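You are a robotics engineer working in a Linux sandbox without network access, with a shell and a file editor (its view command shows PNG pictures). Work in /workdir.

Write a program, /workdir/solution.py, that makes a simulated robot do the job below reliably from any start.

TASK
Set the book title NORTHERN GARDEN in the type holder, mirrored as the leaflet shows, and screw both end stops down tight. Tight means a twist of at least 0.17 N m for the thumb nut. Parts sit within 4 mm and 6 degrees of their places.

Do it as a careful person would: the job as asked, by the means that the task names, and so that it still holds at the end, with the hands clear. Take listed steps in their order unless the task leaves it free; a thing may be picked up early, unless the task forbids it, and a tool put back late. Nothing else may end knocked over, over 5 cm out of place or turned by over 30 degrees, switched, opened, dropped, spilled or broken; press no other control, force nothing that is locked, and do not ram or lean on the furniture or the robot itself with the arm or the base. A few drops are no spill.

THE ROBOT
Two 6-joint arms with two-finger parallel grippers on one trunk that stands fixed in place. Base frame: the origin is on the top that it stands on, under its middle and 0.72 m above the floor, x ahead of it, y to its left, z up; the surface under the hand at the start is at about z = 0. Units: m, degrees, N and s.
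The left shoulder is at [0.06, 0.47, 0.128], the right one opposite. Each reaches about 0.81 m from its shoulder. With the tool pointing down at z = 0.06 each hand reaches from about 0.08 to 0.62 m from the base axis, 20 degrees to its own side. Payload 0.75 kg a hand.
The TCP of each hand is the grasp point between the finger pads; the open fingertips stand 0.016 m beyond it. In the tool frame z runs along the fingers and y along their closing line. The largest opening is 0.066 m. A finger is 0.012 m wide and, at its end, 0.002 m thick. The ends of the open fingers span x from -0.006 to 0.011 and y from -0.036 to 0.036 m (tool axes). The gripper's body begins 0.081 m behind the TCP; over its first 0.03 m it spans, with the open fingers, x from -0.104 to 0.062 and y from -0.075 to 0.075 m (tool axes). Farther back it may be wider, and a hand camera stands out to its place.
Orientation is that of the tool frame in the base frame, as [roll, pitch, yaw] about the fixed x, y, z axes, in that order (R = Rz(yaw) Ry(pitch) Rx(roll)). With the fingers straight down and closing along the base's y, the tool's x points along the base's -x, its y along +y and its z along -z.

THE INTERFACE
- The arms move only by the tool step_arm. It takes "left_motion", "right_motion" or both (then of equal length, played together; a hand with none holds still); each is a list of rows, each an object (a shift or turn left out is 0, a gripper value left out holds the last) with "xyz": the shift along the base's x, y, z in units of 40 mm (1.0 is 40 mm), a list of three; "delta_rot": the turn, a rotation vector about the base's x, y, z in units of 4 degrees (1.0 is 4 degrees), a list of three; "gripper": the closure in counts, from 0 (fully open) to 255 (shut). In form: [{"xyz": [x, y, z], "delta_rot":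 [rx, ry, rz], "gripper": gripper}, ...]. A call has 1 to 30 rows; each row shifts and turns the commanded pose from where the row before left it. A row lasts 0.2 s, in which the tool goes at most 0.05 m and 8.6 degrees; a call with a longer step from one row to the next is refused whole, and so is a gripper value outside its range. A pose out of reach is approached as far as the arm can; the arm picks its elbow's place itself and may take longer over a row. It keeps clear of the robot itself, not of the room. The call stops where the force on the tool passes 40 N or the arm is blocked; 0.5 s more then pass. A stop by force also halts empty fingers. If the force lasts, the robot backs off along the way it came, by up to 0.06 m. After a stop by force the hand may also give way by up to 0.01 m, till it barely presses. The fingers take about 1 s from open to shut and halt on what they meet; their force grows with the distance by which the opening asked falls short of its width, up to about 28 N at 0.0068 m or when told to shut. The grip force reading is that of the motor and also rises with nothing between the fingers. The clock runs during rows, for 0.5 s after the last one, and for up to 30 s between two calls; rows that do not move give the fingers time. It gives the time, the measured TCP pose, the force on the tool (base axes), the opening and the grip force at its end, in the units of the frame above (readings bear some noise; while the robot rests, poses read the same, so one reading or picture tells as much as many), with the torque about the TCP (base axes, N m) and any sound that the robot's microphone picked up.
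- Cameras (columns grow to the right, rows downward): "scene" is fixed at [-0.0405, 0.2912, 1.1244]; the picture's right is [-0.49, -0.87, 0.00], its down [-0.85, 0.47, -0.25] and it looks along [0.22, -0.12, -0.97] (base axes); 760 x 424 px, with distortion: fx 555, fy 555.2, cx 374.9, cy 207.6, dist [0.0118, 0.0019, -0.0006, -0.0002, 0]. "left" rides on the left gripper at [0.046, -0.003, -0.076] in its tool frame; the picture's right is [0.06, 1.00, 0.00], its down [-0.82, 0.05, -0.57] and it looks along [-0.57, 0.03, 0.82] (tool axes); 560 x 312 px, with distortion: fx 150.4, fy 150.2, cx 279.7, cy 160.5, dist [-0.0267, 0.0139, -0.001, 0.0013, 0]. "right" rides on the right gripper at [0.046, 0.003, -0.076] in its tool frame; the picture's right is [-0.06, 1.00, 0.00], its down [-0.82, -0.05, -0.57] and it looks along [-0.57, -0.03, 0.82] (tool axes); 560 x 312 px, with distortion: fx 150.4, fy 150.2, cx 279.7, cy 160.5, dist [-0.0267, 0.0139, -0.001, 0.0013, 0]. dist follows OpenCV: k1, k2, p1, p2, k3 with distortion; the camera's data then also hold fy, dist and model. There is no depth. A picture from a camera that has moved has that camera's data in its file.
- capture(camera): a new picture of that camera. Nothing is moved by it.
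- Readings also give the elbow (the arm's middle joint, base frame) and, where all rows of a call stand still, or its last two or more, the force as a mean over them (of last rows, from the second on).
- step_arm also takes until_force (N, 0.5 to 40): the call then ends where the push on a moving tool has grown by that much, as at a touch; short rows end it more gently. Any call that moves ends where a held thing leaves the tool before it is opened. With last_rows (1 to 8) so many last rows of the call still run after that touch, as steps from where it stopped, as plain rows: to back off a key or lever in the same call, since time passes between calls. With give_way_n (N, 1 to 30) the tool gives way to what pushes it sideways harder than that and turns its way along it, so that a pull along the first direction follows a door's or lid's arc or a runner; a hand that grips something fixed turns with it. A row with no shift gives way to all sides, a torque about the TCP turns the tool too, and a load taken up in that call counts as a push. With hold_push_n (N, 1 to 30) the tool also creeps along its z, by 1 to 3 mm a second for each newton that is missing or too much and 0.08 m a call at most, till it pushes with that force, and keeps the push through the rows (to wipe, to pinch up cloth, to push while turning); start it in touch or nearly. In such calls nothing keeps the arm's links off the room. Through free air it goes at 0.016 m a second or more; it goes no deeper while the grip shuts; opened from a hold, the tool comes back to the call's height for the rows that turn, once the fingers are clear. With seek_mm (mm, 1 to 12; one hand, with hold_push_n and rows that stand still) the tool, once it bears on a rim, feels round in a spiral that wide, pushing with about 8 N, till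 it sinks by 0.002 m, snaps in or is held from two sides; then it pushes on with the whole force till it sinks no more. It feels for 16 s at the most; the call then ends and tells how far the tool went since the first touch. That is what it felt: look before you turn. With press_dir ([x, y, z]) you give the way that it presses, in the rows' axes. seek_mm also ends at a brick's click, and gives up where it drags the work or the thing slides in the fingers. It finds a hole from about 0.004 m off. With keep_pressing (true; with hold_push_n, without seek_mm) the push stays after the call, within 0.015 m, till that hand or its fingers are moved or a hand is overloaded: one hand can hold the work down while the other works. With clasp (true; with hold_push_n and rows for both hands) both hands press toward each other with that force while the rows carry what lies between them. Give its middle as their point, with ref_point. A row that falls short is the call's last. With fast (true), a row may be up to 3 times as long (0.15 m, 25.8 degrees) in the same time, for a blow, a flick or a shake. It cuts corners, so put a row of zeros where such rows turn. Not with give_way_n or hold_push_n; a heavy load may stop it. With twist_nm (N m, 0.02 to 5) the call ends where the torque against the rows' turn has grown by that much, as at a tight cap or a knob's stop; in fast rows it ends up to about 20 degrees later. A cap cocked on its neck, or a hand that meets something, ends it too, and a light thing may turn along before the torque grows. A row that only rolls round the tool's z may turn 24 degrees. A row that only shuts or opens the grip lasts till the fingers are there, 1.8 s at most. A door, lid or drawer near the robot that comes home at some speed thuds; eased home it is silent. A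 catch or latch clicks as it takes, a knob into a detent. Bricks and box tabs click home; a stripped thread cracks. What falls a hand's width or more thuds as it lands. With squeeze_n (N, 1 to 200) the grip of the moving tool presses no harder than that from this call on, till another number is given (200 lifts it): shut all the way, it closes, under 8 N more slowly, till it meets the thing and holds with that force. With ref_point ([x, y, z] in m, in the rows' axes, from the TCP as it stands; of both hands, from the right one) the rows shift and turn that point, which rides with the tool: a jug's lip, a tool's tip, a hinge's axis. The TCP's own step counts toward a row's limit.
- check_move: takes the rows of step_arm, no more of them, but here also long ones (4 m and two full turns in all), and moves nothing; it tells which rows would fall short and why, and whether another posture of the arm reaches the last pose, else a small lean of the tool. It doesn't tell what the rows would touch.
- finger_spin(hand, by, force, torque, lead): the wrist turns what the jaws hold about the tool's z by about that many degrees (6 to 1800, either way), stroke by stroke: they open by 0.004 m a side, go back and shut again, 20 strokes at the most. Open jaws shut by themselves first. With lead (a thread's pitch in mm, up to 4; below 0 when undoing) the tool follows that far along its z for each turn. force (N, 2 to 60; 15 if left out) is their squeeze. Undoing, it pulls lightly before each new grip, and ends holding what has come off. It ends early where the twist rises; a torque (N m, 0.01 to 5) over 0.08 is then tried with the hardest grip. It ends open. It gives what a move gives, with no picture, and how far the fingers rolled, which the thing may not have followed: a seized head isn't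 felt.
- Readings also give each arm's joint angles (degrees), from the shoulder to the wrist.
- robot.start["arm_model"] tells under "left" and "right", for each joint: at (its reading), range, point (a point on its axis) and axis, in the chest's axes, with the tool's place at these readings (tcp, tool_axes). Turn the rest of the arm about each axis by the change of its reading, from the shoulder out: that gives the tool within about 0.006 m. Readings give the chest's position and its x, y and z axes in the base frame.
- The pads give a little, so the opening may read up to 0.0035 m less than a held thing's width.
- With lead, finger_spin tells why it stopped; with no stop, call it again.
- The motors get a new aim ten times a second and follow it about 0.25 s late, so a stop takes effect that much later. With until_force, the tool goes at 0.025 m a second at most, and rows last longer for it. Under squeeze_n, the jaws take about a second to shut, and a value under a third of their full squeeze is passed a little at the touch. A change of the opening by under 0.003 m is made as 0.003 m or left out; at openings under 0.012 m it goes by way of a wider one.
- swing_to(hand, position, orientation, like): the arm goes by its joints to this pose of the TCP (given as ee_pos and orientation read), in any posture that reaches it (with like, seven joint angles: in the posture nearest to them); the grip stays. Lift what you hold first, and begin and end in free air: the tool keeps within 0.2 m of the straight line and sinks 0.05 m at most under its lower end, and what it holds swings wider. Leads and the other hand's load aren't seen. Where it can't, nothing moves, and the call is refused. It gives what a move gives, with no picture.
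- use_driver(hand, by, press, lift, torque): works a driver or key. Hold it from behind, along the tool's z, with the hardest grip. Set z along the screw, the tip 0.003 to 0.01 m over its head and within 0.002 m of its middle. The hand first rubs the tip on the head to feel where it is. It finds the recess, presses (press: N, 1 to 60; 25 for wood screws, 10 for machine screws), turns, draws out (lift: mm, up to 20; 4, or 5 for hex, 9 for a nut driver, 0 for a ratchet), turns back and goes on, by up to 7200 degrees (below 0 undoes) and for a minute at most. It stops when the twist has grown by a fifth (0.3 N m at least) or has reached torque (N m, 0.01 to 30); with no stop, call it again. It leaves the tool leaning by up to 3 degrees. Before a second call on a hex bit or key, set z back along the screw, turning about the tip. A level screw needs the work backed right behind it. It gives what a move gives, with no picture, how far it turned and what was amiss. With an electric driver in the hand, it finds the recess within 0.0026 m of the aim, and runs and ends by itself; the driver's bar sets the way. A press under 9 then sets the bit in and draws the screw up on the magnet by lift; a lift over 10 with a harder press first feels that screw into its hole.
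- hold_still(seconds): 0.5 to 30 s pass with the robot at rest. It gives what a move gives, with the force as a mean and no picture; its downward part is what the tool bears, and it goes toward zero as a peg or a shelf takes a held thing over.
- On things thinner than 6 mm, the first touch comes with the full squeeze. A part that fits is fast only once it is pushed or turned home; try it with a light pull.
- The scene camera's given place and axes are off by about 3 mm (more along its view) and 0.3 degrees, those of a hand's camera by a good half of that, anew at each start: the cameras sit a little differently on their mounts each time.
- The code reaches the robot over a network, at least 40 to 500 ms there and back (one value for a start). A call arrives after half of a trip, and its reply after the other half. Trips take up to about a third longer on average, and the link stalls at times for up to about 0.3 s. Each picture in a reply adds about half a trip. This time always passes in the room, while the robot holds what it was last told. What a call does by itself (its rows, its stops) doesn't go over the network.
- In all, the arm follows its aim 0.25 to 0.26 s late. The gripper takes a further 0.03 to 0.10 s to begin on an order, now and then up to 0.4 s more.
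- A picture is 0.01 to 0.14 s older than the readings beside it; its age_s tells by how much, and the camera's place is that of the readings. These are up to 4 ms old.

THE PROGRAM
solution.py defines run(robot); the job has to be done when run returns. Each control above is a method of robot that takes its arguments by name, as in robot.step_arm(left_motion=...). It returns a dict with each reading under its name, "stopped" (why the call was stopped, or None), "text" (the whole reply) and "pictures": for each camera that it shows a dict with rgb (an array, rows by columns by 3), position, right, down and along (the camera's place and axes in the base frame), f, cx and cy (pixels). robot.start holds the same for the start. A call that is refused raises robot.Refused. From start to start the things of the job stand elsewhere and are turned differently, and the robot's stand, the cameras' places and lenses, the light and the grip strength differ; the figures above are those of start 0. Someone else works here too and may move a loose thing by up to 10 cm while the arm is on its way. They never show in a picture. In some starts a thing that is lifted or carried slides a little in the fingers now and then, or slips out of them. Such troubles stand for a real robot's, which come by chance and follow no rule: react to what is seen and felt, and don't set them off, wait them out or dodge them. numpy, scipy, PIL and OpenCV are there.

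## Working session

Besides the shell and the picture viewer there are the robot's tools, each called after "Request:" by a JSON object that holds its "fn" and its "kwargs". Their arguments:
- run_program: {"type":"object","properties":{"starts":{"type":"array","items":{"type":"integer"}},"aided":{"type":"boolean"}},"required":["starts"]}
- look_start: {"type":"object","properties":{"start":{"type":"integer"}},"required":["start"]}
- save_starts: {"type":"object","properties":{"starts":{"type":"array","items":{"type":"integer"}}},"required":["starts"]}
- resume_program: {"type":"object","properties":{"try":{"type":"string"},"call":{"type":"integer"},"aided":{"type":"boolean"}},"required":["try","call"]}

Start 0 reads:
time: 0.0
left_ee_pos: [0.3013, 0.1871, 0.2656]
left_orientation: [179.5, -0.3, 179.9]
left_ft_force: [-0.3, -1.0, 0.7]
left_ft_torque: [-0.03, -0.02, -0.01]
left_grip_width: 0.066
left_finger_force: 0.1
left_joint angles: [49.5, 3.3, 0.0, 78.8, 0.0, 98.5, 49.4]
left_elbow: [0.11, 0.4121, 0.4237]
right_ee_pos: [0.3387, -0.1037, 0.2567]
right_orientation: [-179.4, -0.4, -180.0]
right_ft_force: [0.0, 0.2, 1.0]
right_ft_torque: [0.04, -0.03, -0.03]
right_grip_width: 0.066
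right_finger_force: 0.1
right_joint angles: [52.7, 23.2, 0.0, 52.1, 0.0, 105.4, 52.6]
right_elbow: [0.1651, -0.3321, 0.3802]
chest position: [0.0001, -0.0001, 0.1279]
chest axes: [[1.0, -0.0004, 0.0], [0.0004, 1.0, 0.0], [0.0, 0.0, 1.0]]
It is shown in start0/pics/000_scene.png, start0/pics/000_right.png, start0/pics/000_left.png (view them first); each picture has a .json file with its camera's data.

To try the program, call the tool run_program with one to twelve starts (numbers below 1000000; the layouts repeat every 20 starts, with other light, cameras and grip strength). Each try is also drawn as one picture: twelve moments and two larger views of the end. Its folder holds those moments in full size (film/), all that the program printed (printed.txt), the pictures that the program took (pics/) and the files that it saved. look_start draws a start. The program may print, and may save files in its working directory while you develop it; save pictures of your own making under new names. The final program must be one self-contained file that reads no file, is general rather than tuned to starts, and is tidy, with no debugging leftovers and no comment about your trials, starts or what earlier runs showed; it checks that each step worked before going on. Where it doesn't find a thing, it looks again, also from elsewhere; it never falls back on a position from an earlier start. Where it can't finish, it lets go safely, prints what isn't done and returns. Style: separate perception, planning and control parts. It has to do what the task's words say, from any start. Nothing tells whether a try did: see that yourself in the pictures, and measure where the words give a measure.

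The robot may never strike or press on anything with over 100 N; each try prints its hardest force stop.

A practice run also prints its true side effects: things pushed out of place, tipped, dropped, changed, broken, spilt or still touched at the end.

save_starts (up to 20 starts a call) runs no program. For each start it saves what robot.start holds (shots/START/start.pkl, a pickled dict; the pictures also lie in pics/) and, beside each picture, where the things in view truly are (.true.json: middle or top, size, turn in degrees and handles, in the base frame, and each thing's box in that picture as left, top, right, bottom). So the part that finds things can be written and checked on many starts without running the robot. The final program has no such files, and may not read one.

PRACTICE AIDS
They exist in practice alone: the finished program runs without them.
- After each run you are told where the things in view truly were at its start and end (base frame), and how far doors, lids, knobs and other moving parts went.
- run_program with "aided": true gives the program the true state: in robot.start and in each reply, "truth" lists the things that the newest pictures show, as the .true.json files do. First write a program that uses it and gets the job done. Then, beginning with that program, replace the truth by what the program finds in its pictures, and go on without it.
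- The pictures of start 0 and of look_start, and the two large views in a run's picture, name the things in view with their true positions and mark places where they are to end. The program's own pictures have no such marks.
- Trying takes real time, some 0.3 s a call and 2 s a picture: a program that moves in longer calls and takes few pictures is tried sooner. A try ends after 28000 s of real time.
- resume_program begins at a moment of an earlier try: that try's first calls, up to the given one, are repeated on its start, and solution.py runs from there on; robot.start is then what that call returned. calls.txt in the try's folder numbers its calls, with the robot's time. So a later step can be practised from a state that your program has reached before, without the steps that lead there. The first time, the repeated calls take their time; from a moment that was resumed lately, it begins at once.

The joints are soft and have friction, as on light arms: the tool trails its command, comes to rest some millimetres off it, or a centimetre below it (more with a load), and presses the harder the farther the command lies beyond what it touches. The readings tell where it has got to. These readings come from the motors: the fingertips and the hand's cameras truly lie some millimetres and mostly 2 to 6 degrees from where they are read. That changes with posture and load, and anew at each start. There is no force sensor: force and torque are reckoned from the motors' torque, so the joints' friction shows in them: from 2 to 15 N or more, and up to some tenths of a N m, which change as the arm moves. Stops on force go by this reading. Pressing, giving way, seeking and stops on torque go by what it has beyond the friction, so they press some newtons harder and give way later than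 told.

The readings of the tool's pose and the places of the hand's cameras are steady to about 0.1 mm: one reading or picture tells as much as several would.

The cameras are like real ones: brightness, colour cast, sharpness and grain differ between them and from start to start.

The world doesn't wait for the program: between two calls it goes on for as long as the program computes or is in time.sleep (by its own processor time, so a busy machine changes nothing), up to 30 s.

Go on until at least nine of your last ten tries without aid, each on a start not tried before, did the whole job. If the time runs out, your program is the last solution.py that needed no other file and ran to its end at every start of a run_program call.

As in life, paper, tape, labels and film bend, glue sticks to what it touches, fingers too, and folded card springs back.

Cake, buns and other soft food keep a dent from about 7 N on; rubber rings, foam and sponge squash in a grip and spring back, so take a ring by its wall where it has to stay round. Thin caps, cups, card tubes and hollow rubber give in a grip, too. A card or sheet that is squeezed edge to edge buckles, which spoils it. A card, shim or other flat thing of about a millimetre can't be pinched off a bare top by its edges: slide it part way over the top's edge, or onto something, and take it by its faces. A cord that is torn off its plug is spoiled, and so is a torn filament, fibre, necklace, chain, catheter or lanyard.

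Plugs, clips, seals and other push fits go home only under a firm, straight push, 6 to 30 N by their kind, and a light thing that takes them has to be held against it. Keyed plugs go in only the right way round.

```bash
cd /workdir; ls -laR . | head -50; cat start0/pics/*.json; nproc; python3 -V
```

```text
.:
total 16
drwxr-xr-x  4 agent agent 4096 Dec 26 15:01 .
drwxr-xr-x 22 root  root  4096 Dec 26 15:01 ..
drwxr-xr-x  2 agent agent 4096 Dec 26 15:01 pics
drwxr-xr-x  3 agent agent 4096 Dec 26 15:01 start0

./pics:
total 8
drwxr-xr-x 2 agent agent 4096 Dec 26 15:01 .
drwxr-xr-x 4 agent agent 4096 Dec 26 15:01 ..

./start0:
total 12
drwxr-xr-x 3 agent agent 4096 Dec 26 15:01 .
drwxr-xr-x 4 agent agent 4096 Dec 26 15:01 ..
drwxr-xr-x 2 agent agent 4096 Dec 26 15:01 pics

./start0/pics:
total 1156
drwxr-xr-x 2 agent agent   4096 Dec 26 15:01 .
drwxr-xr-x 3 agent agent   4096 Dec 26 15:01 ..
-rw-r--r-- 1 agent agent    275 Jan  1  1970 000_left.json
-rw-r--r-- 1 agent agent 271461 Jan  1  1970 000_left.png
-rw-r--r-- 1 agent agent    278 Jan  1  1970 000_right.json
-rw-r--r-- 1 agent agent 276055 Jan  1  1970 000_right.png
-rw-r--r-- 1 agent agent    279 Jan  1  1970 000_scene.json
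-rw-r--r-- 1 agent agent 607437 Jan  1  1970 000_scene.png
{"position": [0.2551, 0.1838, 0.3422], "right": [-0.0574, 0.9984, 0.008], "down": [0.8202, 0.0426, 0.5705], "along": [0.5691, 0.0392, -0.8213], "f": 150.4, "cx": 279.7, "cy": 160.5, "fy": 150.2, "dist": [-0.0267, 0.0139, -0.001, 0.0013, 0], "model": "radial", "age_s": 0.045}{"position": [0.2933, -0.0993, 0.3334], "right": [0.0603, 0.9981, -0.0106], "down": [0.8211, -0.0436, 0.5692], "along": [0.5676, -0.043, -0.8221], "f": 150.4, "cx": 279.7, "cy": 160.5, "fy": 150.2, "dist": [-0.0267, 0.0139, -0.001, 0.0013, 0], "model": "radial", "age_s": 0.032}{"position": [-0.0405, 0.2912, 1.1244], "right": [-0.4874, -0.8732, 0.0], "down": [-0.8454, 0.4718, -0.2505], "along": [0.2187, -0.1221, -0.9681], "f": 555.0, "cx": 374.9, "cy": 207.6, "fy": 555.2, "dist": [0.0118, 0.0019, -0.0006, -0.0002, 0], "model": "radial", "age_s": 0.055}2
Python 3.13.15
```

View /workdir/start0/pics/000_scene.png

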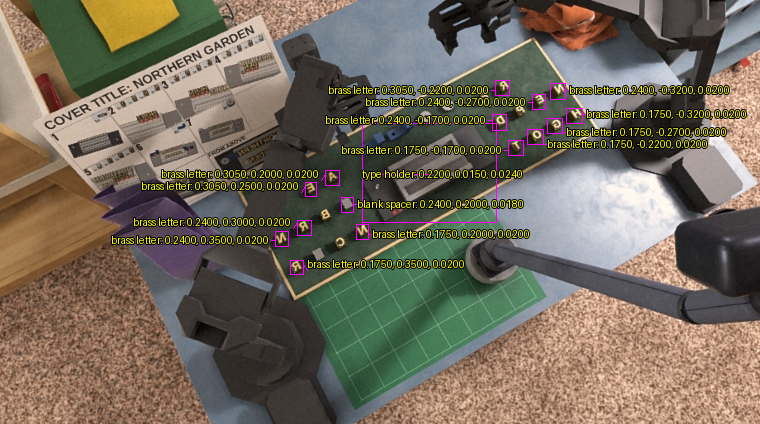

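View /workdir/start0/pics/000_right.png

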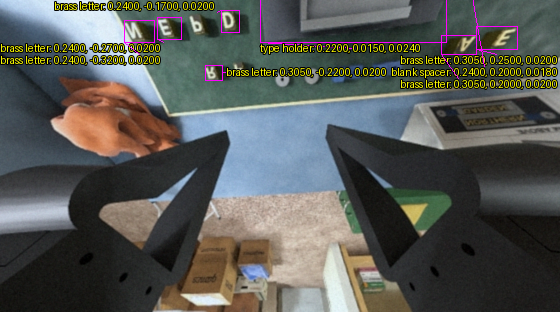

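View /workdir/start0/pics/000_left.png

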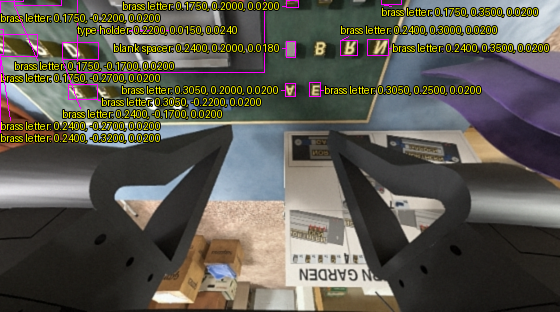

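Request:
{"fn": "save_starts", "kwargs": {"starts": [0,1,2,3,4,5,6,7,8,9,10,11,12,13,14,15,16,17,18,19]}}

```text
shots/0: start.pkl, pics/000_scene.true.json, pics/000_right.true.json, pics/000_left.true.json
shots/1: start.pkl, pics/000_scene.true.json, pics/000_right.true.json, pics/000_left.true.json
shots/2: start.pkl, pics/000_scene.true.json, pics/000_right.true.json, pics/000_left.true.json
shots/3: start.pkl, pics/000_scene.true.json, pics/000_right.true.json, pics/000_left.true.json
shots/4: start.pkl, pics/000_scene.true.json, pics/000_right.true.json, pics/000_left.true.json
shots/5: start.pkl, pics/000_scene.true.json, pics/000_right.true.json, pics/000_left.true.json
shots/6: start.pkl, pics/000_scene.true.json, pics/000_right.true.json, pics/000_left.true.json
shots/7: start.pkl, pics/000_scene.true.json, pics/000_right.true.json, pics/000_left.true.json
shots/8: start.pkl, pics/000_scene.true.json, pics/000_right.true.json, pics/000_left.true.json
shots/9: start.pkl, pics/000_scene.true.json, pics/000_right.true.json, pics/000_left.true.json
shots/10: start.pkl, pics/000_scene.true.json, pics/000_right.true.json, pics/000_left.true.json
shots/11: start.pkl, pics/000_scene.true.json, pics/000_right.true.json, pics/000_left.true.json
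shots/12: start.pkl, pics/000_scene.true.json, pics/000_right.true.json, pics/000_left.true.json
shots/13: start.pkl, pics/000_scene.true.json, pics/000_right.true.json, pics/000_left.true.json
shots/14: start.pkl, pics/000_scene.true.json, pics/000_right.true.json, pics/000_left.true.json
shots/15: start.pkl, pics/000_scene.true.json, pics/000_right.true.json, pics/000_left.true.json
shots/16: start.pkl, pics/000_scene.true.json, pics/000_right.true.json, pics/000_left.true.json
shots/17: start.pkl, pics/000_scene.true.json, pics/000_right.true.json, pics/000_left.true.json
shots/18: start.pkl, pics/000_scene.true.json, pics/000_right.true.json, pics/000_left.true.json
shots/19: start.pkl, pics/000_scene.true.json, pics/000_right.true.json, pics/000_left.true.json
```

Request:
{"fn": "look_start", "kwargs": {"start": 1}}

```text
time: 0.0
left_ee_pos: [0.345, 0.2367, 0.2553]
left_orientation: [179.6, -0.5, 179.9]
left_ft_force: [0.1, -0.3, 0.4]
left_ft_torque: [-0.01, 0.0, 0.02]
left_grip_width: 0.0659
left_finger_force: 0.1
left_joint angles: [39.3, 2.4, 0.0, 81.9, 0.0, 96.5, 39.2]
left_elbow: [0.116, 0.4241, 0.4249]
right_ee_pos: [0.3348, -0.1144, 0.2264]
right_orientation: [-179.5, -0.5, -180.0]
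right_ft_force: [1.3, 0.2, 0.3]
right_ft_torque: [-0.01, 0.01, 0.0]
right_grip_width: 0.0659
right_finger_force: 0.2
right_joint angles: [52.3, 18.9, 0.0, 64.7, 0.1, 97.1, 52.2]
right_elbow: [0.1541, -0.349, 0.393]
chest position: [-0.0003, 0.0, 0.1279]
chest axes: [[1.0, -0.0004, 0.0], [0.0004, 1.0, 0.0], [0.0, 0.0, 1.0]]
pictures: runs/002_start1/pics/000_scene.png, runs/002_start1/pics/000_right.png, runs/002_start1/pics/000_left.png
```

```bash
cd /workdir; ls shots/0 shots/0/pics; cat shots/0/pics/000_scene.true.json; python3 -c "
import pickle
d=pickle.load(open('shots/0/start.pkl','rb'))
for k,v in d.items():
    if k=='pictures':
        for c,p in v.items(): print(c,{a:(b.shape if hasattr(b,'shape') else b) for a,b in p.items()})
    else: print(k,':',v)
"; pip list 2>/dev/null
```

```text
shots/0:
pics
start.pkl

shots/0/pics:
000_left.json
000_left.png
000_left.true.json
000_right.json
000_right.png
000_right.true.json
000_scene.json
000_scene.png
000_scene.true.json
{"time_s": 0.0, "things": [{"name": "type holder", "centre": [0.22, 0.015, 0.024], "size": [0.27, 0.1, 0.032], "yaw": -90.0, "tilt": 0, "foot_top_z": [0.008, 0.04], "box": [362, 123, 496, 222]}, {"name": "brass letter", "centre": [0.175, 0.2, 0.02], "size": [0.018, 0.021, 0.023], "yaw": -90.0, "tilt": 0, "foot_top_z": [0.008, 0.031], "box": [356, 224, 368, 239]}, {"name": "brass letter", "centre": [0.175, -0.22, 0.02], "size": [0.019, 0.021, 0.023], "yaw": -90.0, "tilt": 0, "foot_top_z": [0.008, 0.031], "box": [527, 129, 543, 144]}, {"name": "brass letter", "centre": [0.175, 0.35, 0.02], "size": [0.017, 0.021, 0.023], "yaw": -90.0, "tilt": 0, "foot_top_z": [0.008, 0.031], "box": [290, 260, 303, 274]}, {"name": "brass letter", "centre": [0.175, -0.17, 0.02], "size": [0.016, 0.021, 0.023], "yaw":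 -90.0, "tilt": 0, "foot_top_z": [0.008, 0.031], "box": [508, 140, 523, 155]}, {"name": "brass letter", "centre": [0.175, -0.32, 0.02], "size": [0.017, 0.021, 0.023], "yaw": -90.0, "tilt": 0, "foot_top_z": [0.008, 0.031], "box": [566, 108, 582, 123]}, {"name": "brass letter", "centre": [0.305, 0.25, 0.02], "size": [0.015, 0.021, 0.023], "yaw": -90.0, "tilt": 0, "foot_top_z": [0.008, 0.031], "box": [305, 182, 316, 196]}, {"name": "brass letter", "centre": [0.24, 0.3, 0.02], "size": [0.017, 0.021, 0.023], "yaw": -90.0, "tilt": 0, "foot_top_z": [0.008, 0.031], "box": [297, 220, 311, 235]}, {"name": "brass letter", "centre": [0.24, 0.35, 0.02], "size": [0.018, 0.021, 0.023], "yaw": -90.0, "tilt": 0, "foot_top_z": [0.008, 0.031], "box": [275, 231, 288, 246]}, {"name": "blank spacer", "centre": [0.24, 0.2, 0.018], "size": [0.016, 0.021, 0.02], "yaw": -90.0, "tilt": 0, "foot_top_z": [0.008, 0.028], "box": [341, 197, 353, 212]}, {"name": "brass letter", "centre": [0.175, -0.27, 0.02], "size": [0.018, 0.021, 0.023], "yaw": -90.0, "tilt": 0, "foot_top_z": [0.008, 0.031], "box": [547, 118, 562, 133]}, {"name": "brass letter", "centre": [0.305, 0.2, 0.02], "size": [0.019, 0.021, 0.023], "yaw": -90.0, "tilt": 0, "foot_top_z": [0.008, 0.031], "box": [325, 170, 339, 185]}, {"name": "brass letter", "centre": [0.305, -0.22, 0.02], "size": [0.017, 0.021, 0.023], "yaw": -90.0, "tilt": 0, "foot_top_z": [0.008, 0.031], "box": [495, 80, 509, 95]}, {"name": "brass letter", "centre": [0.24, -0.17, 0.02], "size": [0.018, 0.021, 0.023], "yaw": -90.0, "tilt": 0, "foot_top_z": [0.008, 0.031], "box": [492, 114, 506, 130]}, {"name": "brass letter", "centre": [0.24, -0.27, 0.02], "size": [0.015, 0.021, 0.023], "yaw": -90.0, "tilt": 0, "foot_top_z": [0.008, 0.031], "box": [532, 94, 545, 109]}, {"name":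 "brass letter", "centre": [0.24, -0.32, 0.02], "size": [0.018, 0.021, 0.023], "yaw": -90.0, "tilt": 0, "foot_top_z": [0.008, 0.031], "box": [550, 83, 565, 99]}]}stopped : None
text : time: 0.0
left_ee_pos: [0.3013, 0.1871, 0.2656]
left_orientation: [179.5, -0.3, 179.9]
left_ft_force: [-0.3, -1.0, 0.7]
left_ft_torque: [-0.03, -0.02, -0.01]
left_grip_width: 0.066
left_finger_force: 0.1
left_joint angles: [49.5, 3.3, 0.0, 78.8, 0.0, 98.5, 49.4]
left_elbow: [0.11, 0.4121, 0.4237]
right_ee_pos: [0.3387, -0.1037, 0.2567]
right_orientation: [-179.4, -0.4, -180.0]
right_ft_force: [0.0, 0.2, 1.0]
right_ft_torque: [0.04, -0.03, -0.03]
right_grip_width: 0.066
right_finger_force: 0.1
right_joint angles: [52.7, 23.2, 0.0, 52.1, 0.0, 105.4, 52.6]
right_elbow: [0.1651, -0.3321, 0.3802]
chest position: [0.0001, -0.0001, 0.1279]
chest axes: [[1.0, -0.0004, 0.0], [0.0004, 1.0, 0.0], [0.0, 0.0, 1.0]]
time : 0.0
left_ee_pos : [0.3013, 0.1871, 0.2656]
left_orientation : [179.5, -0.3, 179.9]
left_ft_force : [-0.3, -1.0, 0.7]
left_ft_torque : [-0.03, -0.02, -0.01]
left_grip_width : 0.066
left_finger_force : 0.1
left_joint angles : [49.5, 3.3, 0.0, 78.8, 0.0, 98.5, 49.4]
left_elbow : [0.11, 0.4121, 0.4237]
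right_ee_pos : [0.3387, -0.1037, 0.2567]
right_orientation : [-179.4, -0.4, -180.0]
right_ft_force : [0.0, 0.2, 1.0]
right_ft_torque : [0.04, -0.03, -0.03]
right_grip_width : 0.066
right_finger_force : 0.1
right_joint angles : [52.7, 23.2, 0.0, 52.1, 0.0, 105.4, 52.6]
right_elbow : [0.1651, -0.3321, 0.3802]
chest position : [0.0001, -0.0001, 0.1279]
chest axes : [[1.0, -0.0004, 0.0], [0.0004, 1.0, 0.0], [0.0, 0.0, 1.0]]
scene {'position': (3,), 'right': (3,), 'down': (3,), 'along': (3,), 'f': 555.0, 'cx': 374.9, 'cy': 207.6, 'fy': 555.2, 'dist': (5,), 'model': 'radial', 'age_s': 0.055, 'rgb': (424, 760, 3)}
right {'position': (3,), 'right': (3,), 'down': (3,), 'along': (3,), 'f': 150.4, 'cx': 279.7, 'cy': 160.5, 'fy': 150.2, 'dist': (5,), 'model': 'radial', 'age_s': 0.032, 'rgb': (312, 560, 3)}
left {'position': (3,), 'right': (3,), 'down': (3,), 'along': (3,), 'f': 150.4, 'cx': 279.7, 'cy': 160.5, 'fy': 150.2, 'dist': (5,), 'model': 'radial', 'age_s': 0.045, 'rgb': (312, 560, 3)}
arm_model : {'left': {'at': [49.53, 3.27, 0.0, 78.85, 0.0, 98.49, 49.43], 'range': [[-175.0, 175.0], [-104.0, 70.0], [0.0, 0.0], [2.0, 178.0], [-175.0, 175.0], [-105.0, 126.0], [-175.0, 175.0]], 'point': [[0.06, 0.47, -0.048], [0.06, 0.47, 0.0], [0.06, 0.47, 0.0], [0.1097, 0.4118, 0.2962], [0.2383, 0.261, 0.3236], [0.3025, 0.1857, 0.3373], [0.3018, 0.1865, 0.2326]], 'axis': [[0.0, 0.0, -1.0], [0.7608, 0.649, 0.0], [0.0, 0.0, 0.0], [0.7608, 0.649, 0.0], [-0.6429, 0.7536, -0.1372], [0.7608, 0.649, -0.0001], [0.0069, -0.0079, 0.9999]], 'slides': [False, False, False, False, False, False, False], 'tcp': [0.3012, 0.1873, 0.1376], 'tool_axes': [[-1.0, 0.0011, 0.0061], [0.0011, 1.0, 0.0079], [-0.0061, 0.0079, -1.0]]}, 'right': {'at': [52.72, 23.2, 0.0, 52.1, 0.04, 105.44, 52.63], 'range': [[-175.0, 175.0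], [-104.0, 70.0], [0.0, 0.0], [2.0, 178.0], [-175.0, 175.0], [-105.0, 126.0], [-175.0, 175.0]], 'point': [[0.06, -0.47, -0.048], [0.06, -0.47, 0.0], [0.06, -0.47, 0.0], [0.1647, -0.3324, 0.2523], [0.2819, -0.1785, 0.3031], [0.3405, -0.1015, 0.3284], [0.3396, -0.1026, 0.2237]], 'axis': [[0.0, 0.0, 1.0], [-0.7957, 0.6057, 0.0], [0.0, 0.0, 0.0], [-0.7957, 0.6057, 0.0], [0.5859, 0.7697, 0.2537], [-0.7958, 0.6055, 0.0007], [-0.0084, -0.0099, -0.9999]], 'slides': [False, False, False, False, False, False, False], 'tcp': [0.3389, -0.1035, 0.1287], 'tool_axes': [[-1.0, -0.001, 0.0076], [-0.001, 1.0, -0.0099], [-0.0076, -0.0099, -0.9999]]}}
```

View /workdir/runs/002_start1/pics/000_scene.png

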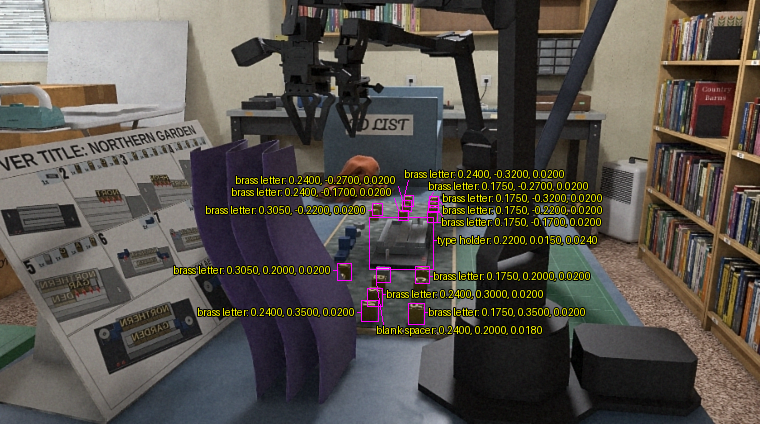

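```bash
cd /workdir; mkdir -p v; cat > mont.py <<'E'
import pickle, numpy as np, cv2, json
ims=[]
for s in range(20):
    d=pickle.load(open(f'shots/{s}/start.pkl','rb'))
    p=d['pictures']['scene']
    im=p['rgb'].copy(); cv2.putText(im,str(s),(10,30),0,1,(255,255,0),2)
    ims.append(im)
    print(s,p['position'],p['along'],p['f'],im.shape,d['pictures']['left']['rgb'].shape,d['pictures']['left']['f'],d['left_ee_pos'],d['right_ee_pos'],d['chest position'], d['arm_model']['left']['point'][1])
for k in range(0,20,6):
    g=ims[k:k+6]
    while len(g)<6: g.append(np.zeros_like(ims[0]))
    g=[cv2.resize(x,(760,424)) for x in g]
    m=np.vstack([np.hstack(g[i:i+2]) for i in (0,2,4)])
    cv2.imwrite(f'v/m{k}.png',m[...,::-1])
E
python3 mont.py; python3 - <<'E'
import json
for s in range(20):
    t=json.load(open(f'/workdir/shots/{s}/pics/000_scene.true.json'))['things']
    print(s,[(x['name'][:7],x['centre'][:2],x['yaw']) if x['name']!='brass letter' else tuple(x['centre'][:2]) for x in t])
E
```

```text
0 [-0.0405  0.2912  1.1244] [ 0.2187 -0.1221 -0.9681] 555.0 (424, 760, 3) (312, 560, 3) 150.4 [0.3013, 0.1871, 0.2656] [0.3387, -0.1037, 0.2567] [0.0001, -0.0001, 0.1279] [0.06, 0.47, 0.0]
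1 [0.1327 1.0846 0.3543] [ 0.1317 -0.9611 -0.2429] 574.5 (424, 760, 3) (312, 560, 3) 150.4 [0.345, 0.2367, 0.2553] [0.3348, -0.1144, 0.2264] [-0.0003, 0.0, 0.1279] [0.06, 0.47, 0.0]
2 [-0.0395  0.2088  1.1484] [ 0.1986 -0.0325 -0.9795] 574.5 (424, 760, 3) (312, 560, 3) 150.4 [0.3095, 0.1731, 0.2719] [0.3344, -0.118, 0.2509] [0.0, -0.0002, 0.128] [0.06, 0.47, 0.0]
3 [-0.0758  0.0821  1.149 ] [ 0.2955  0.0381 -0.9546] 574.5 (424, 760, 3) (312, 560, 3) 150.4 [0.3213, 0.1492, 0.2263] [0.3428, -0.0902, 0.2256] [-0.0, 0.0001, 0.1278] [0.06, 0.47, 0.0]
4 [-0.1593  0.0391  1.0964] [ 0.3448  0.0523 -0.9372] 546.5 (424, 760, 3) (312, 560, 3) 150.4 [0.3231, 0.1452, 0.227] [0.3456, -0.0762, 0.2254] [0.0001, -0.0002, 0.1281] [0.06, 0.47, 0.0]
5 [-0.0817  0.2494  1.1365] [ 0.2377 -0.0416 -0.9705] 574.5 (424, 760, 3) (312, 560, 3) 150.4 [0.3616, 0.2107, 0.2273] [0.339, -0.1024, 0.2254] [0.0, -0.0002, 0.1281] [0.06, 0.47, 0.0]
6 [-0.1031  0.1888  1.1373] [ 0.2623 -0.0214 -0.9647] 574.5 (424, 760, 3) (312, 560, 3) 150.4 [0.3137, 0.1655, 0.2854] [0.3457, -0.077, 0.2247] [0.0001, -0.0001, 0.128] [0.06, 0.47, 0.0]
7 [-0.0607  0.085   1.141 ] [ 0.2331  0.0331 -0.9719] 549.9 (424, 760, 3) (312, 560, 3) 150.4 [0.3169, 0.1584, 0.2265] [0.3461, -0.0751, 0.2254] [0.0001, 0.0001, 0.1279] [0.06, 0.47, 0.0]
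8 [-0.3035 -0.485   0.792 ] [ 0.474   0.5594 -0.68  ] 502.0 (424, 760, 3) (312, 560, 3) 150.4 [0.3168, 0.1592, 0.2535] [0.2838, -0.0597, 0.261] [0.0001, -0.0001, 0.128] [0.06, 0.47, 0.0]
9 [-0.368  -0.5553  0.6584] [ 0.5408  0.625  -0.5629] 565.9 (424, 760, 3) (312, 560, 3) 150.4 [0.3081, 0.175, 0.2518] [0.3472, -0.0694, 0.2246] [0.0001, -0.0001, 0.1279] [0.06, 0.47, 0.0]
10 [-0.3344 -0.626   0.5228] [ 0.5268  0.731  -0.4336] 574.5 (424, 760, 3) (312, 560, 3) 150.4 [0.3019, 0.1861, 0.255] [0.347, -0.0724, 0.2247] [-0.0001, -0.0001, 0.1282] [0.06, 0.47, 0.0]
11 [-0.2689  0.6483  0.8707] [ 0.5153 -0.4997 -0.6962] 574.5 (424, 760, 3) (312, 560, 3) 150.4 [0.3222, 0.1479, 0.2267] [0.3388, -0.1039, 0.2263] [-0.0, -0.0001, 0.1281] [0.06, 0.47, 0.0]
12 [-0.0506  0.2857  1.1302] [ 0.2188 -0.0997 -0.9707] 574.5 (424, 760, 3) (312, 560, 3) 150.4 [0.3126, 0.1674, 0.2785] [0.3457, -0.077, 0.2254] [0.0001, 0.0002, 0.128] [0.06, 0.47, 0.0]
13 [-0.242  -0.4211  0.9005] [ 0.4576  0.4203 -0.7835] 574.5 (424, 760, 3) (312, 560, 3) 150.4 [0.3614, 0.2106, 0.2268] [0.3399, -0.0998, 0.2251] [-0.0, 0.0002, 0.1279] [0.06, 0.47, 0.0]
14 [-0.3007  0.5806  0.902 ] [ 0.5372 -0.4285 -0.7265] 574.5 (424, 760, 3) (312, 560, 3) 150.4 [0.3001, 0.1889, 0.2974] [0.3453, -0.0786, 0.2249] [-0.0002, -0.0, 0.1281] [0.06, 0.47, 0.0]
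15 [-0.0385  0.1515  1.1456] [ 0.205   0.001  -0.9788] 574.5 (424, 760, 3) (312, 560, 3) 150.4 [0.3217, 0.1492, 0.2694] [0.3336, -0.1181, 0.2261] [0.0002, 0.0001, 0.128] [0.06, 0.47, 0.0]
16 [-0.1248  0.1981  1.1169] [ 0.2573 -0.0312 -0.9658] 574.5 (424, 760, 3) (312, 560, 3) 150.4 [0.315, 0.1625, 0.2269] [0.2764, -0.0873, 0.2773] [0.0, -0.0, 0.1279] [0.06, 0.47, 0.0]
17 [-0.1437  0.2306  1.1045] [ 0.2975 -0.0585 -0.9529] 574.5 (424, 760, 3) (312, 560, 3) 150.4 [0.3131, 0.1658, 0.2269] [0.3307, -0.1261, 0.2265] [0.0, -0.0001, 0.1279] [0.06, 0.47, 0.0]
18 [0.0024 0.3549 1.1321] [ 0.1913 -0.1597 -0.9684] 565.9 (424, 760, 3) (312, 560, 3) 150.4 [0.3425, 0.24, 0.2269] [0.3457, -0.0763, 0.2246] [-0.0001, -0.0001, 0.128] [0.06, 0.47, 0.0]
19 [-0.1289  0.1665  1.1295] [ 0.2887 -0.0125 -0.9573] 574.5 (424, 760, 3) (312, 560, 3) 150.4 [0.322, 0.1482, 0.2266] [0.3439, -0.0854, 0.2254] [0.0001, 0.0001, 0.1281] [0.06, 0.47, 0.0]
0 [('type ho', [0.22, 0.015], -90.0), (0.175, 0.2), (0.175, -0.22), (0.175, 0.35), (0.175, -0.17), (0.175, -0.32), (0.305, 0.25), (0.24, 0.3), (0.24, 0.35), ('blank s', [0.24, 0.2], -90.0), (0.175, -0.27), (0.305, 0.2), (0.305, -0.22), (0.24, -0.17), (0.24, -0.27), (0.24, -0.32)]
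1 [('type ho', [0.22, 0.015], -90.0), (0.175, 0.2), (0.175, -0.22), (0.175, 0.35), (0.175, -0.17), (0.175, -0.32), (0.305, 0.25), (0.24, 0.3), (0.24, 0.35), ('blank s', [0.24, 0.2], -90.0), (0.175, -0.27), (0.305, 0.2), (0.305, -0.22), (0.24, -0.17), (0.24, -0.27), (0.24, -0.32)]
2 [('type ho', [0.22, 0.015], -90.0), (0.175, 0.2), (0.175, -0.22), (0.175, 0.35), (0.175, -0.17), (0.175, -0.32), (0.305, 0.25), (0.24, 0.3), (0.24, 0.35), ('blank s', [0.24, 0.2], -90.0), (0.175, -0.27), (0.305, 0.2), (0.305, -0.22), (0.24, -0.17), (0.24, -0.27), (0.24, -0.32)]
3 [('type ho', [0.22, 0.015], -90.0), (0.175, 0.2), (0.175, -0.22), (0.175, 0.35), (0.175, -0.17), (0.175, -0.32), (0.305, 0.25), (0.24, 0.3), (0.24, 0.35), ('blank s', [0.24, 0.2], -90.0), (0.175, -0.27), (0.305, 0.2), (0.305, -0.22), (0.24, -0.17), (0.24, -0.27), (0.24, -0.32)]
4 [('type ho', [0.22, 0.015], -90.0), (0.175, 0.2), (0.175, -0.22), (0.175, 0.35), (0.175, -0.17), (0.175, -0.32), (0.305, 0.25), (0.24, 0.3), (0.24, 0.35), ('blank s', [0.24, 0.2], -90.0), (0.175, -0.27), (0.305, 0.2), (0.305, -0.22), (0.24, -0.17), (0.24, -0.27), (0.24, -0.32)]
5 [('type ho', [0.22, 0.015], -90.0), (0.175, 0.2), (0.175, -0.22), (0.175, 0.35), (0.175, -0.17), (0.175, -0.32), (0.305, 0.25), (0.24, 0.3), (0.24, 0.35), ('blank s', [0.24, 0.2], -90.0), (0.175, -0.27), (0.305, 0.2), (0.305, -0.22), (0.24, -0.17), (0.24, -0.27), (0.24, -0.32)]
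6 [('type ho', [0.22, 0.015], -90.0), (0.175, 0.2), (0.175, -0.22), (0.175, 0.35), (0.175, -0.17), (0.175, -0.32), (0.305, 0.25), (0.24, 0.3), (0.24, 0.35), ('blank s', [0.24, 0.2], -90.0), (0.175, -0.27), (0.305, 0.2), (0.305, -0.22), (0.24, -0.17), (0.24, -0.27), (0.24, -0.32)]
7 [('type ho', [0.22, 0.015], -90.0), (0.175, 0.2), (0.175, -0.22), (0.175, 0.35), (0.175, -0.17), (0.175, -0.32), (0.305, 0.25), (0.24, 0.3), (0.24, 0.35), ('blank s', [0.24, 0.2], -90.0), (0.175, -0.27), (0.305, 0.2), (0.305, -0.22), (0.24, -0.17), (0.24, -0.27), (0.24, -0.32)]
8 [('type ho', [0.22, 0.015], -90.0), (0.175, 0.2), (0.175, -0.22), (0.175, 0.35), (0.175, -0.17), (0.175, -0.32), (0.305, 0.25), (0.24, 0.3), (0.24, 0.35), ('blank s', [0.24, 0.2], -90.0), (0.175, -0.27), (0.305, 0.2), (0.305, -0.22), (0.24, -0.17), (0.24, -0.27), (0.24, -0.32)]
9 [('type ho', [0.22, 0.015], -90.0), (0.175, 0.2), (0.175, -0.22), (0.175, 0.35), (0.175, -0.17), (0.175, -0.32), (0.305, 0.25), (0.24, 0.3), (0.24, 0.35), ('blank s', [0.24, 0.2], -90.0), (0.175, -0.27), (0.305, 0.2), (0.305, -0.22), (0.24, -0.17), (0.24, -0.27), (0.24, -0.32)]
10 [('type ho', [0.22, 0.015], -90.0), (0.175, 0.2), (0.175, -0.22), (0.175, 0.35), (0.175, -0.17), (0.175, -0.32), (0.305, 0.25), (0.24, 0.3), (0.24, 0.35), ('blank s', [0.24, 0.2], -90.0), (0.175, -0.27), (0.305, 0.2), (0.305, -0.22), (0.24, -0.17), (0.24, -0.27), (0.24, -0.32)]
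11 [('type ho', [0.22, 0.015], -90.0), (0.175, 0.2), (0.175, -0.22), (0.175, 0.35), (0.175, -0.17), (0.175, -0.32), (0.305, 0.25), (0.24, 0.3), (0.24, 0.35), ('blank s', [0.24, 0.2], -90.0), (0.175, -0.27), (0.305, 0.2), (0.305, -0.22), (0.24, -0.17), (0.24, -0.27), (0.24, -0.32)]
12 [('type ho', [0.22, 0.015], -90.0), (0.175, 0.2), (0.175, -0.22), (0.175, 0.35), (0.175, -0.17), (0.175, -0.32), (0.305, 0.25), (0.24, 0.3), (0.24, 0.35), ('blank s', [0.24, 0.2], -90.0), (0.175, -0.27), (0.305, 0.2), (0.305, -0.22), (0.24, -0.17), (0.24, -0.27), (0.24, -0.32)]
13 [('type ho', [0.22, 0.015], -90.0), (0.175, 0.2), (0.175, -0.22), (0.175, 0.35), (0.175, -0.17), (0.175, -0.32), (0.305, 0.25), (0.24, 0.3), (0.24, 0.35), ('blank s', [0.24, 0.2], -90.0), (0.175, -0.27), (0.305, 0.2), (0.305, -0.22), (0.24, -0.17), (0.24, -0.27), (0.24, -0.32)]
14 [('type ho', [0.22, 0.015], -90.0), (0.175, 0.2), (0.175, -0.22), (0.175, 0.35), (0.175, -0.17), (0.175, -0.32), (0.305, 0.25), (0.24, 0.3), (0.24, 0.35), ('blank s', [0.24, 0.2], -90.0), (0.175, -0.27), (0.305, 0.2), (0.305, -0.22), (0.24, -0.17), (0.24, -0.27), (0.24, -0.32)]
15 [('type ho', [0.22, 0.015], -90.0), (0.175, 0.2), (0.175, -0.22), (0.175, 0.35), (0.175, -0.17), (0.175, -0.32), (0.305, 0.25), (0.24, 0.3), (0.24, 0.35), ('blank s', [0.24, 0.2], -90.0), (0.175, -0.27), (0.305, 0.2), (0.305, -0.22), (0.24, -0.17), (0.24, -0.27), (0.24, -0.32)]
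16 [('type ho', [0.22, 0.015], -90.0), (0.175, 0.2), (0.175, -0.22), (0.175, 0.35), (0.175, -0.17), (0.175, -0.32), (0.305, 0.25), (0.24, 0.3), (0.24, 0.35), ('blank s', [0.24, 0.2], -90.0), (0.175, -0.27), (0.305, 0.2), (0.305, -0.22), (0.24, -0.17), (0.24, -0.27), (0.24, -0.32)]
17 [('type ho', [0.22, 0.015], -90.0), (0.175, 0.2), (0.175, -0.22), (0.175, 0.35), (0.175, -0.17), (0.175, -0.32), (0.305, 0.25), (0.24, 0.3), (0.24, 0.35), ('blank s', [0.24, 0.2], -90.0), (0.175, -0.27), (0.305, 0.2), (0.305, -0.22), (0.24, -0.17), (0.24, -0.27), (0.24, -0.32)]
18 [('type ho', [0.22, 0.015], -90.0), (0.175, 0.2), (0.175, -0.22), (0.175, 0.35), (0.175, -0.17), (0.175, -0.32), (0.305, 0.25), (0.24, 0.3), (0.24, 0.35), ('blank s', [0.24, 0.2], -90.0), (0.175, -0.27), (0.305, 0.2), (0.305, -0.22), (0.24, -0.17), (0.24, -0.27), (0.24, -0.32)]
19 [('type ho', [0.22, 0.015], -90.0), (0.175, 0.2), (0.175, -0.22), (0.175, 0.35), (0.175, -0.17), (0.175, -0.32), (0.305, 0.25), (0.24, 0.3), (0.24, 0.35), ('blank s', [0.24, 0.2], -90.0), (0.175, -0.27), (0.305, 0.2), (0.305, -0.22), (0.24, -0.17), (0.24, -0.27), (0.24, -0.32)]
```

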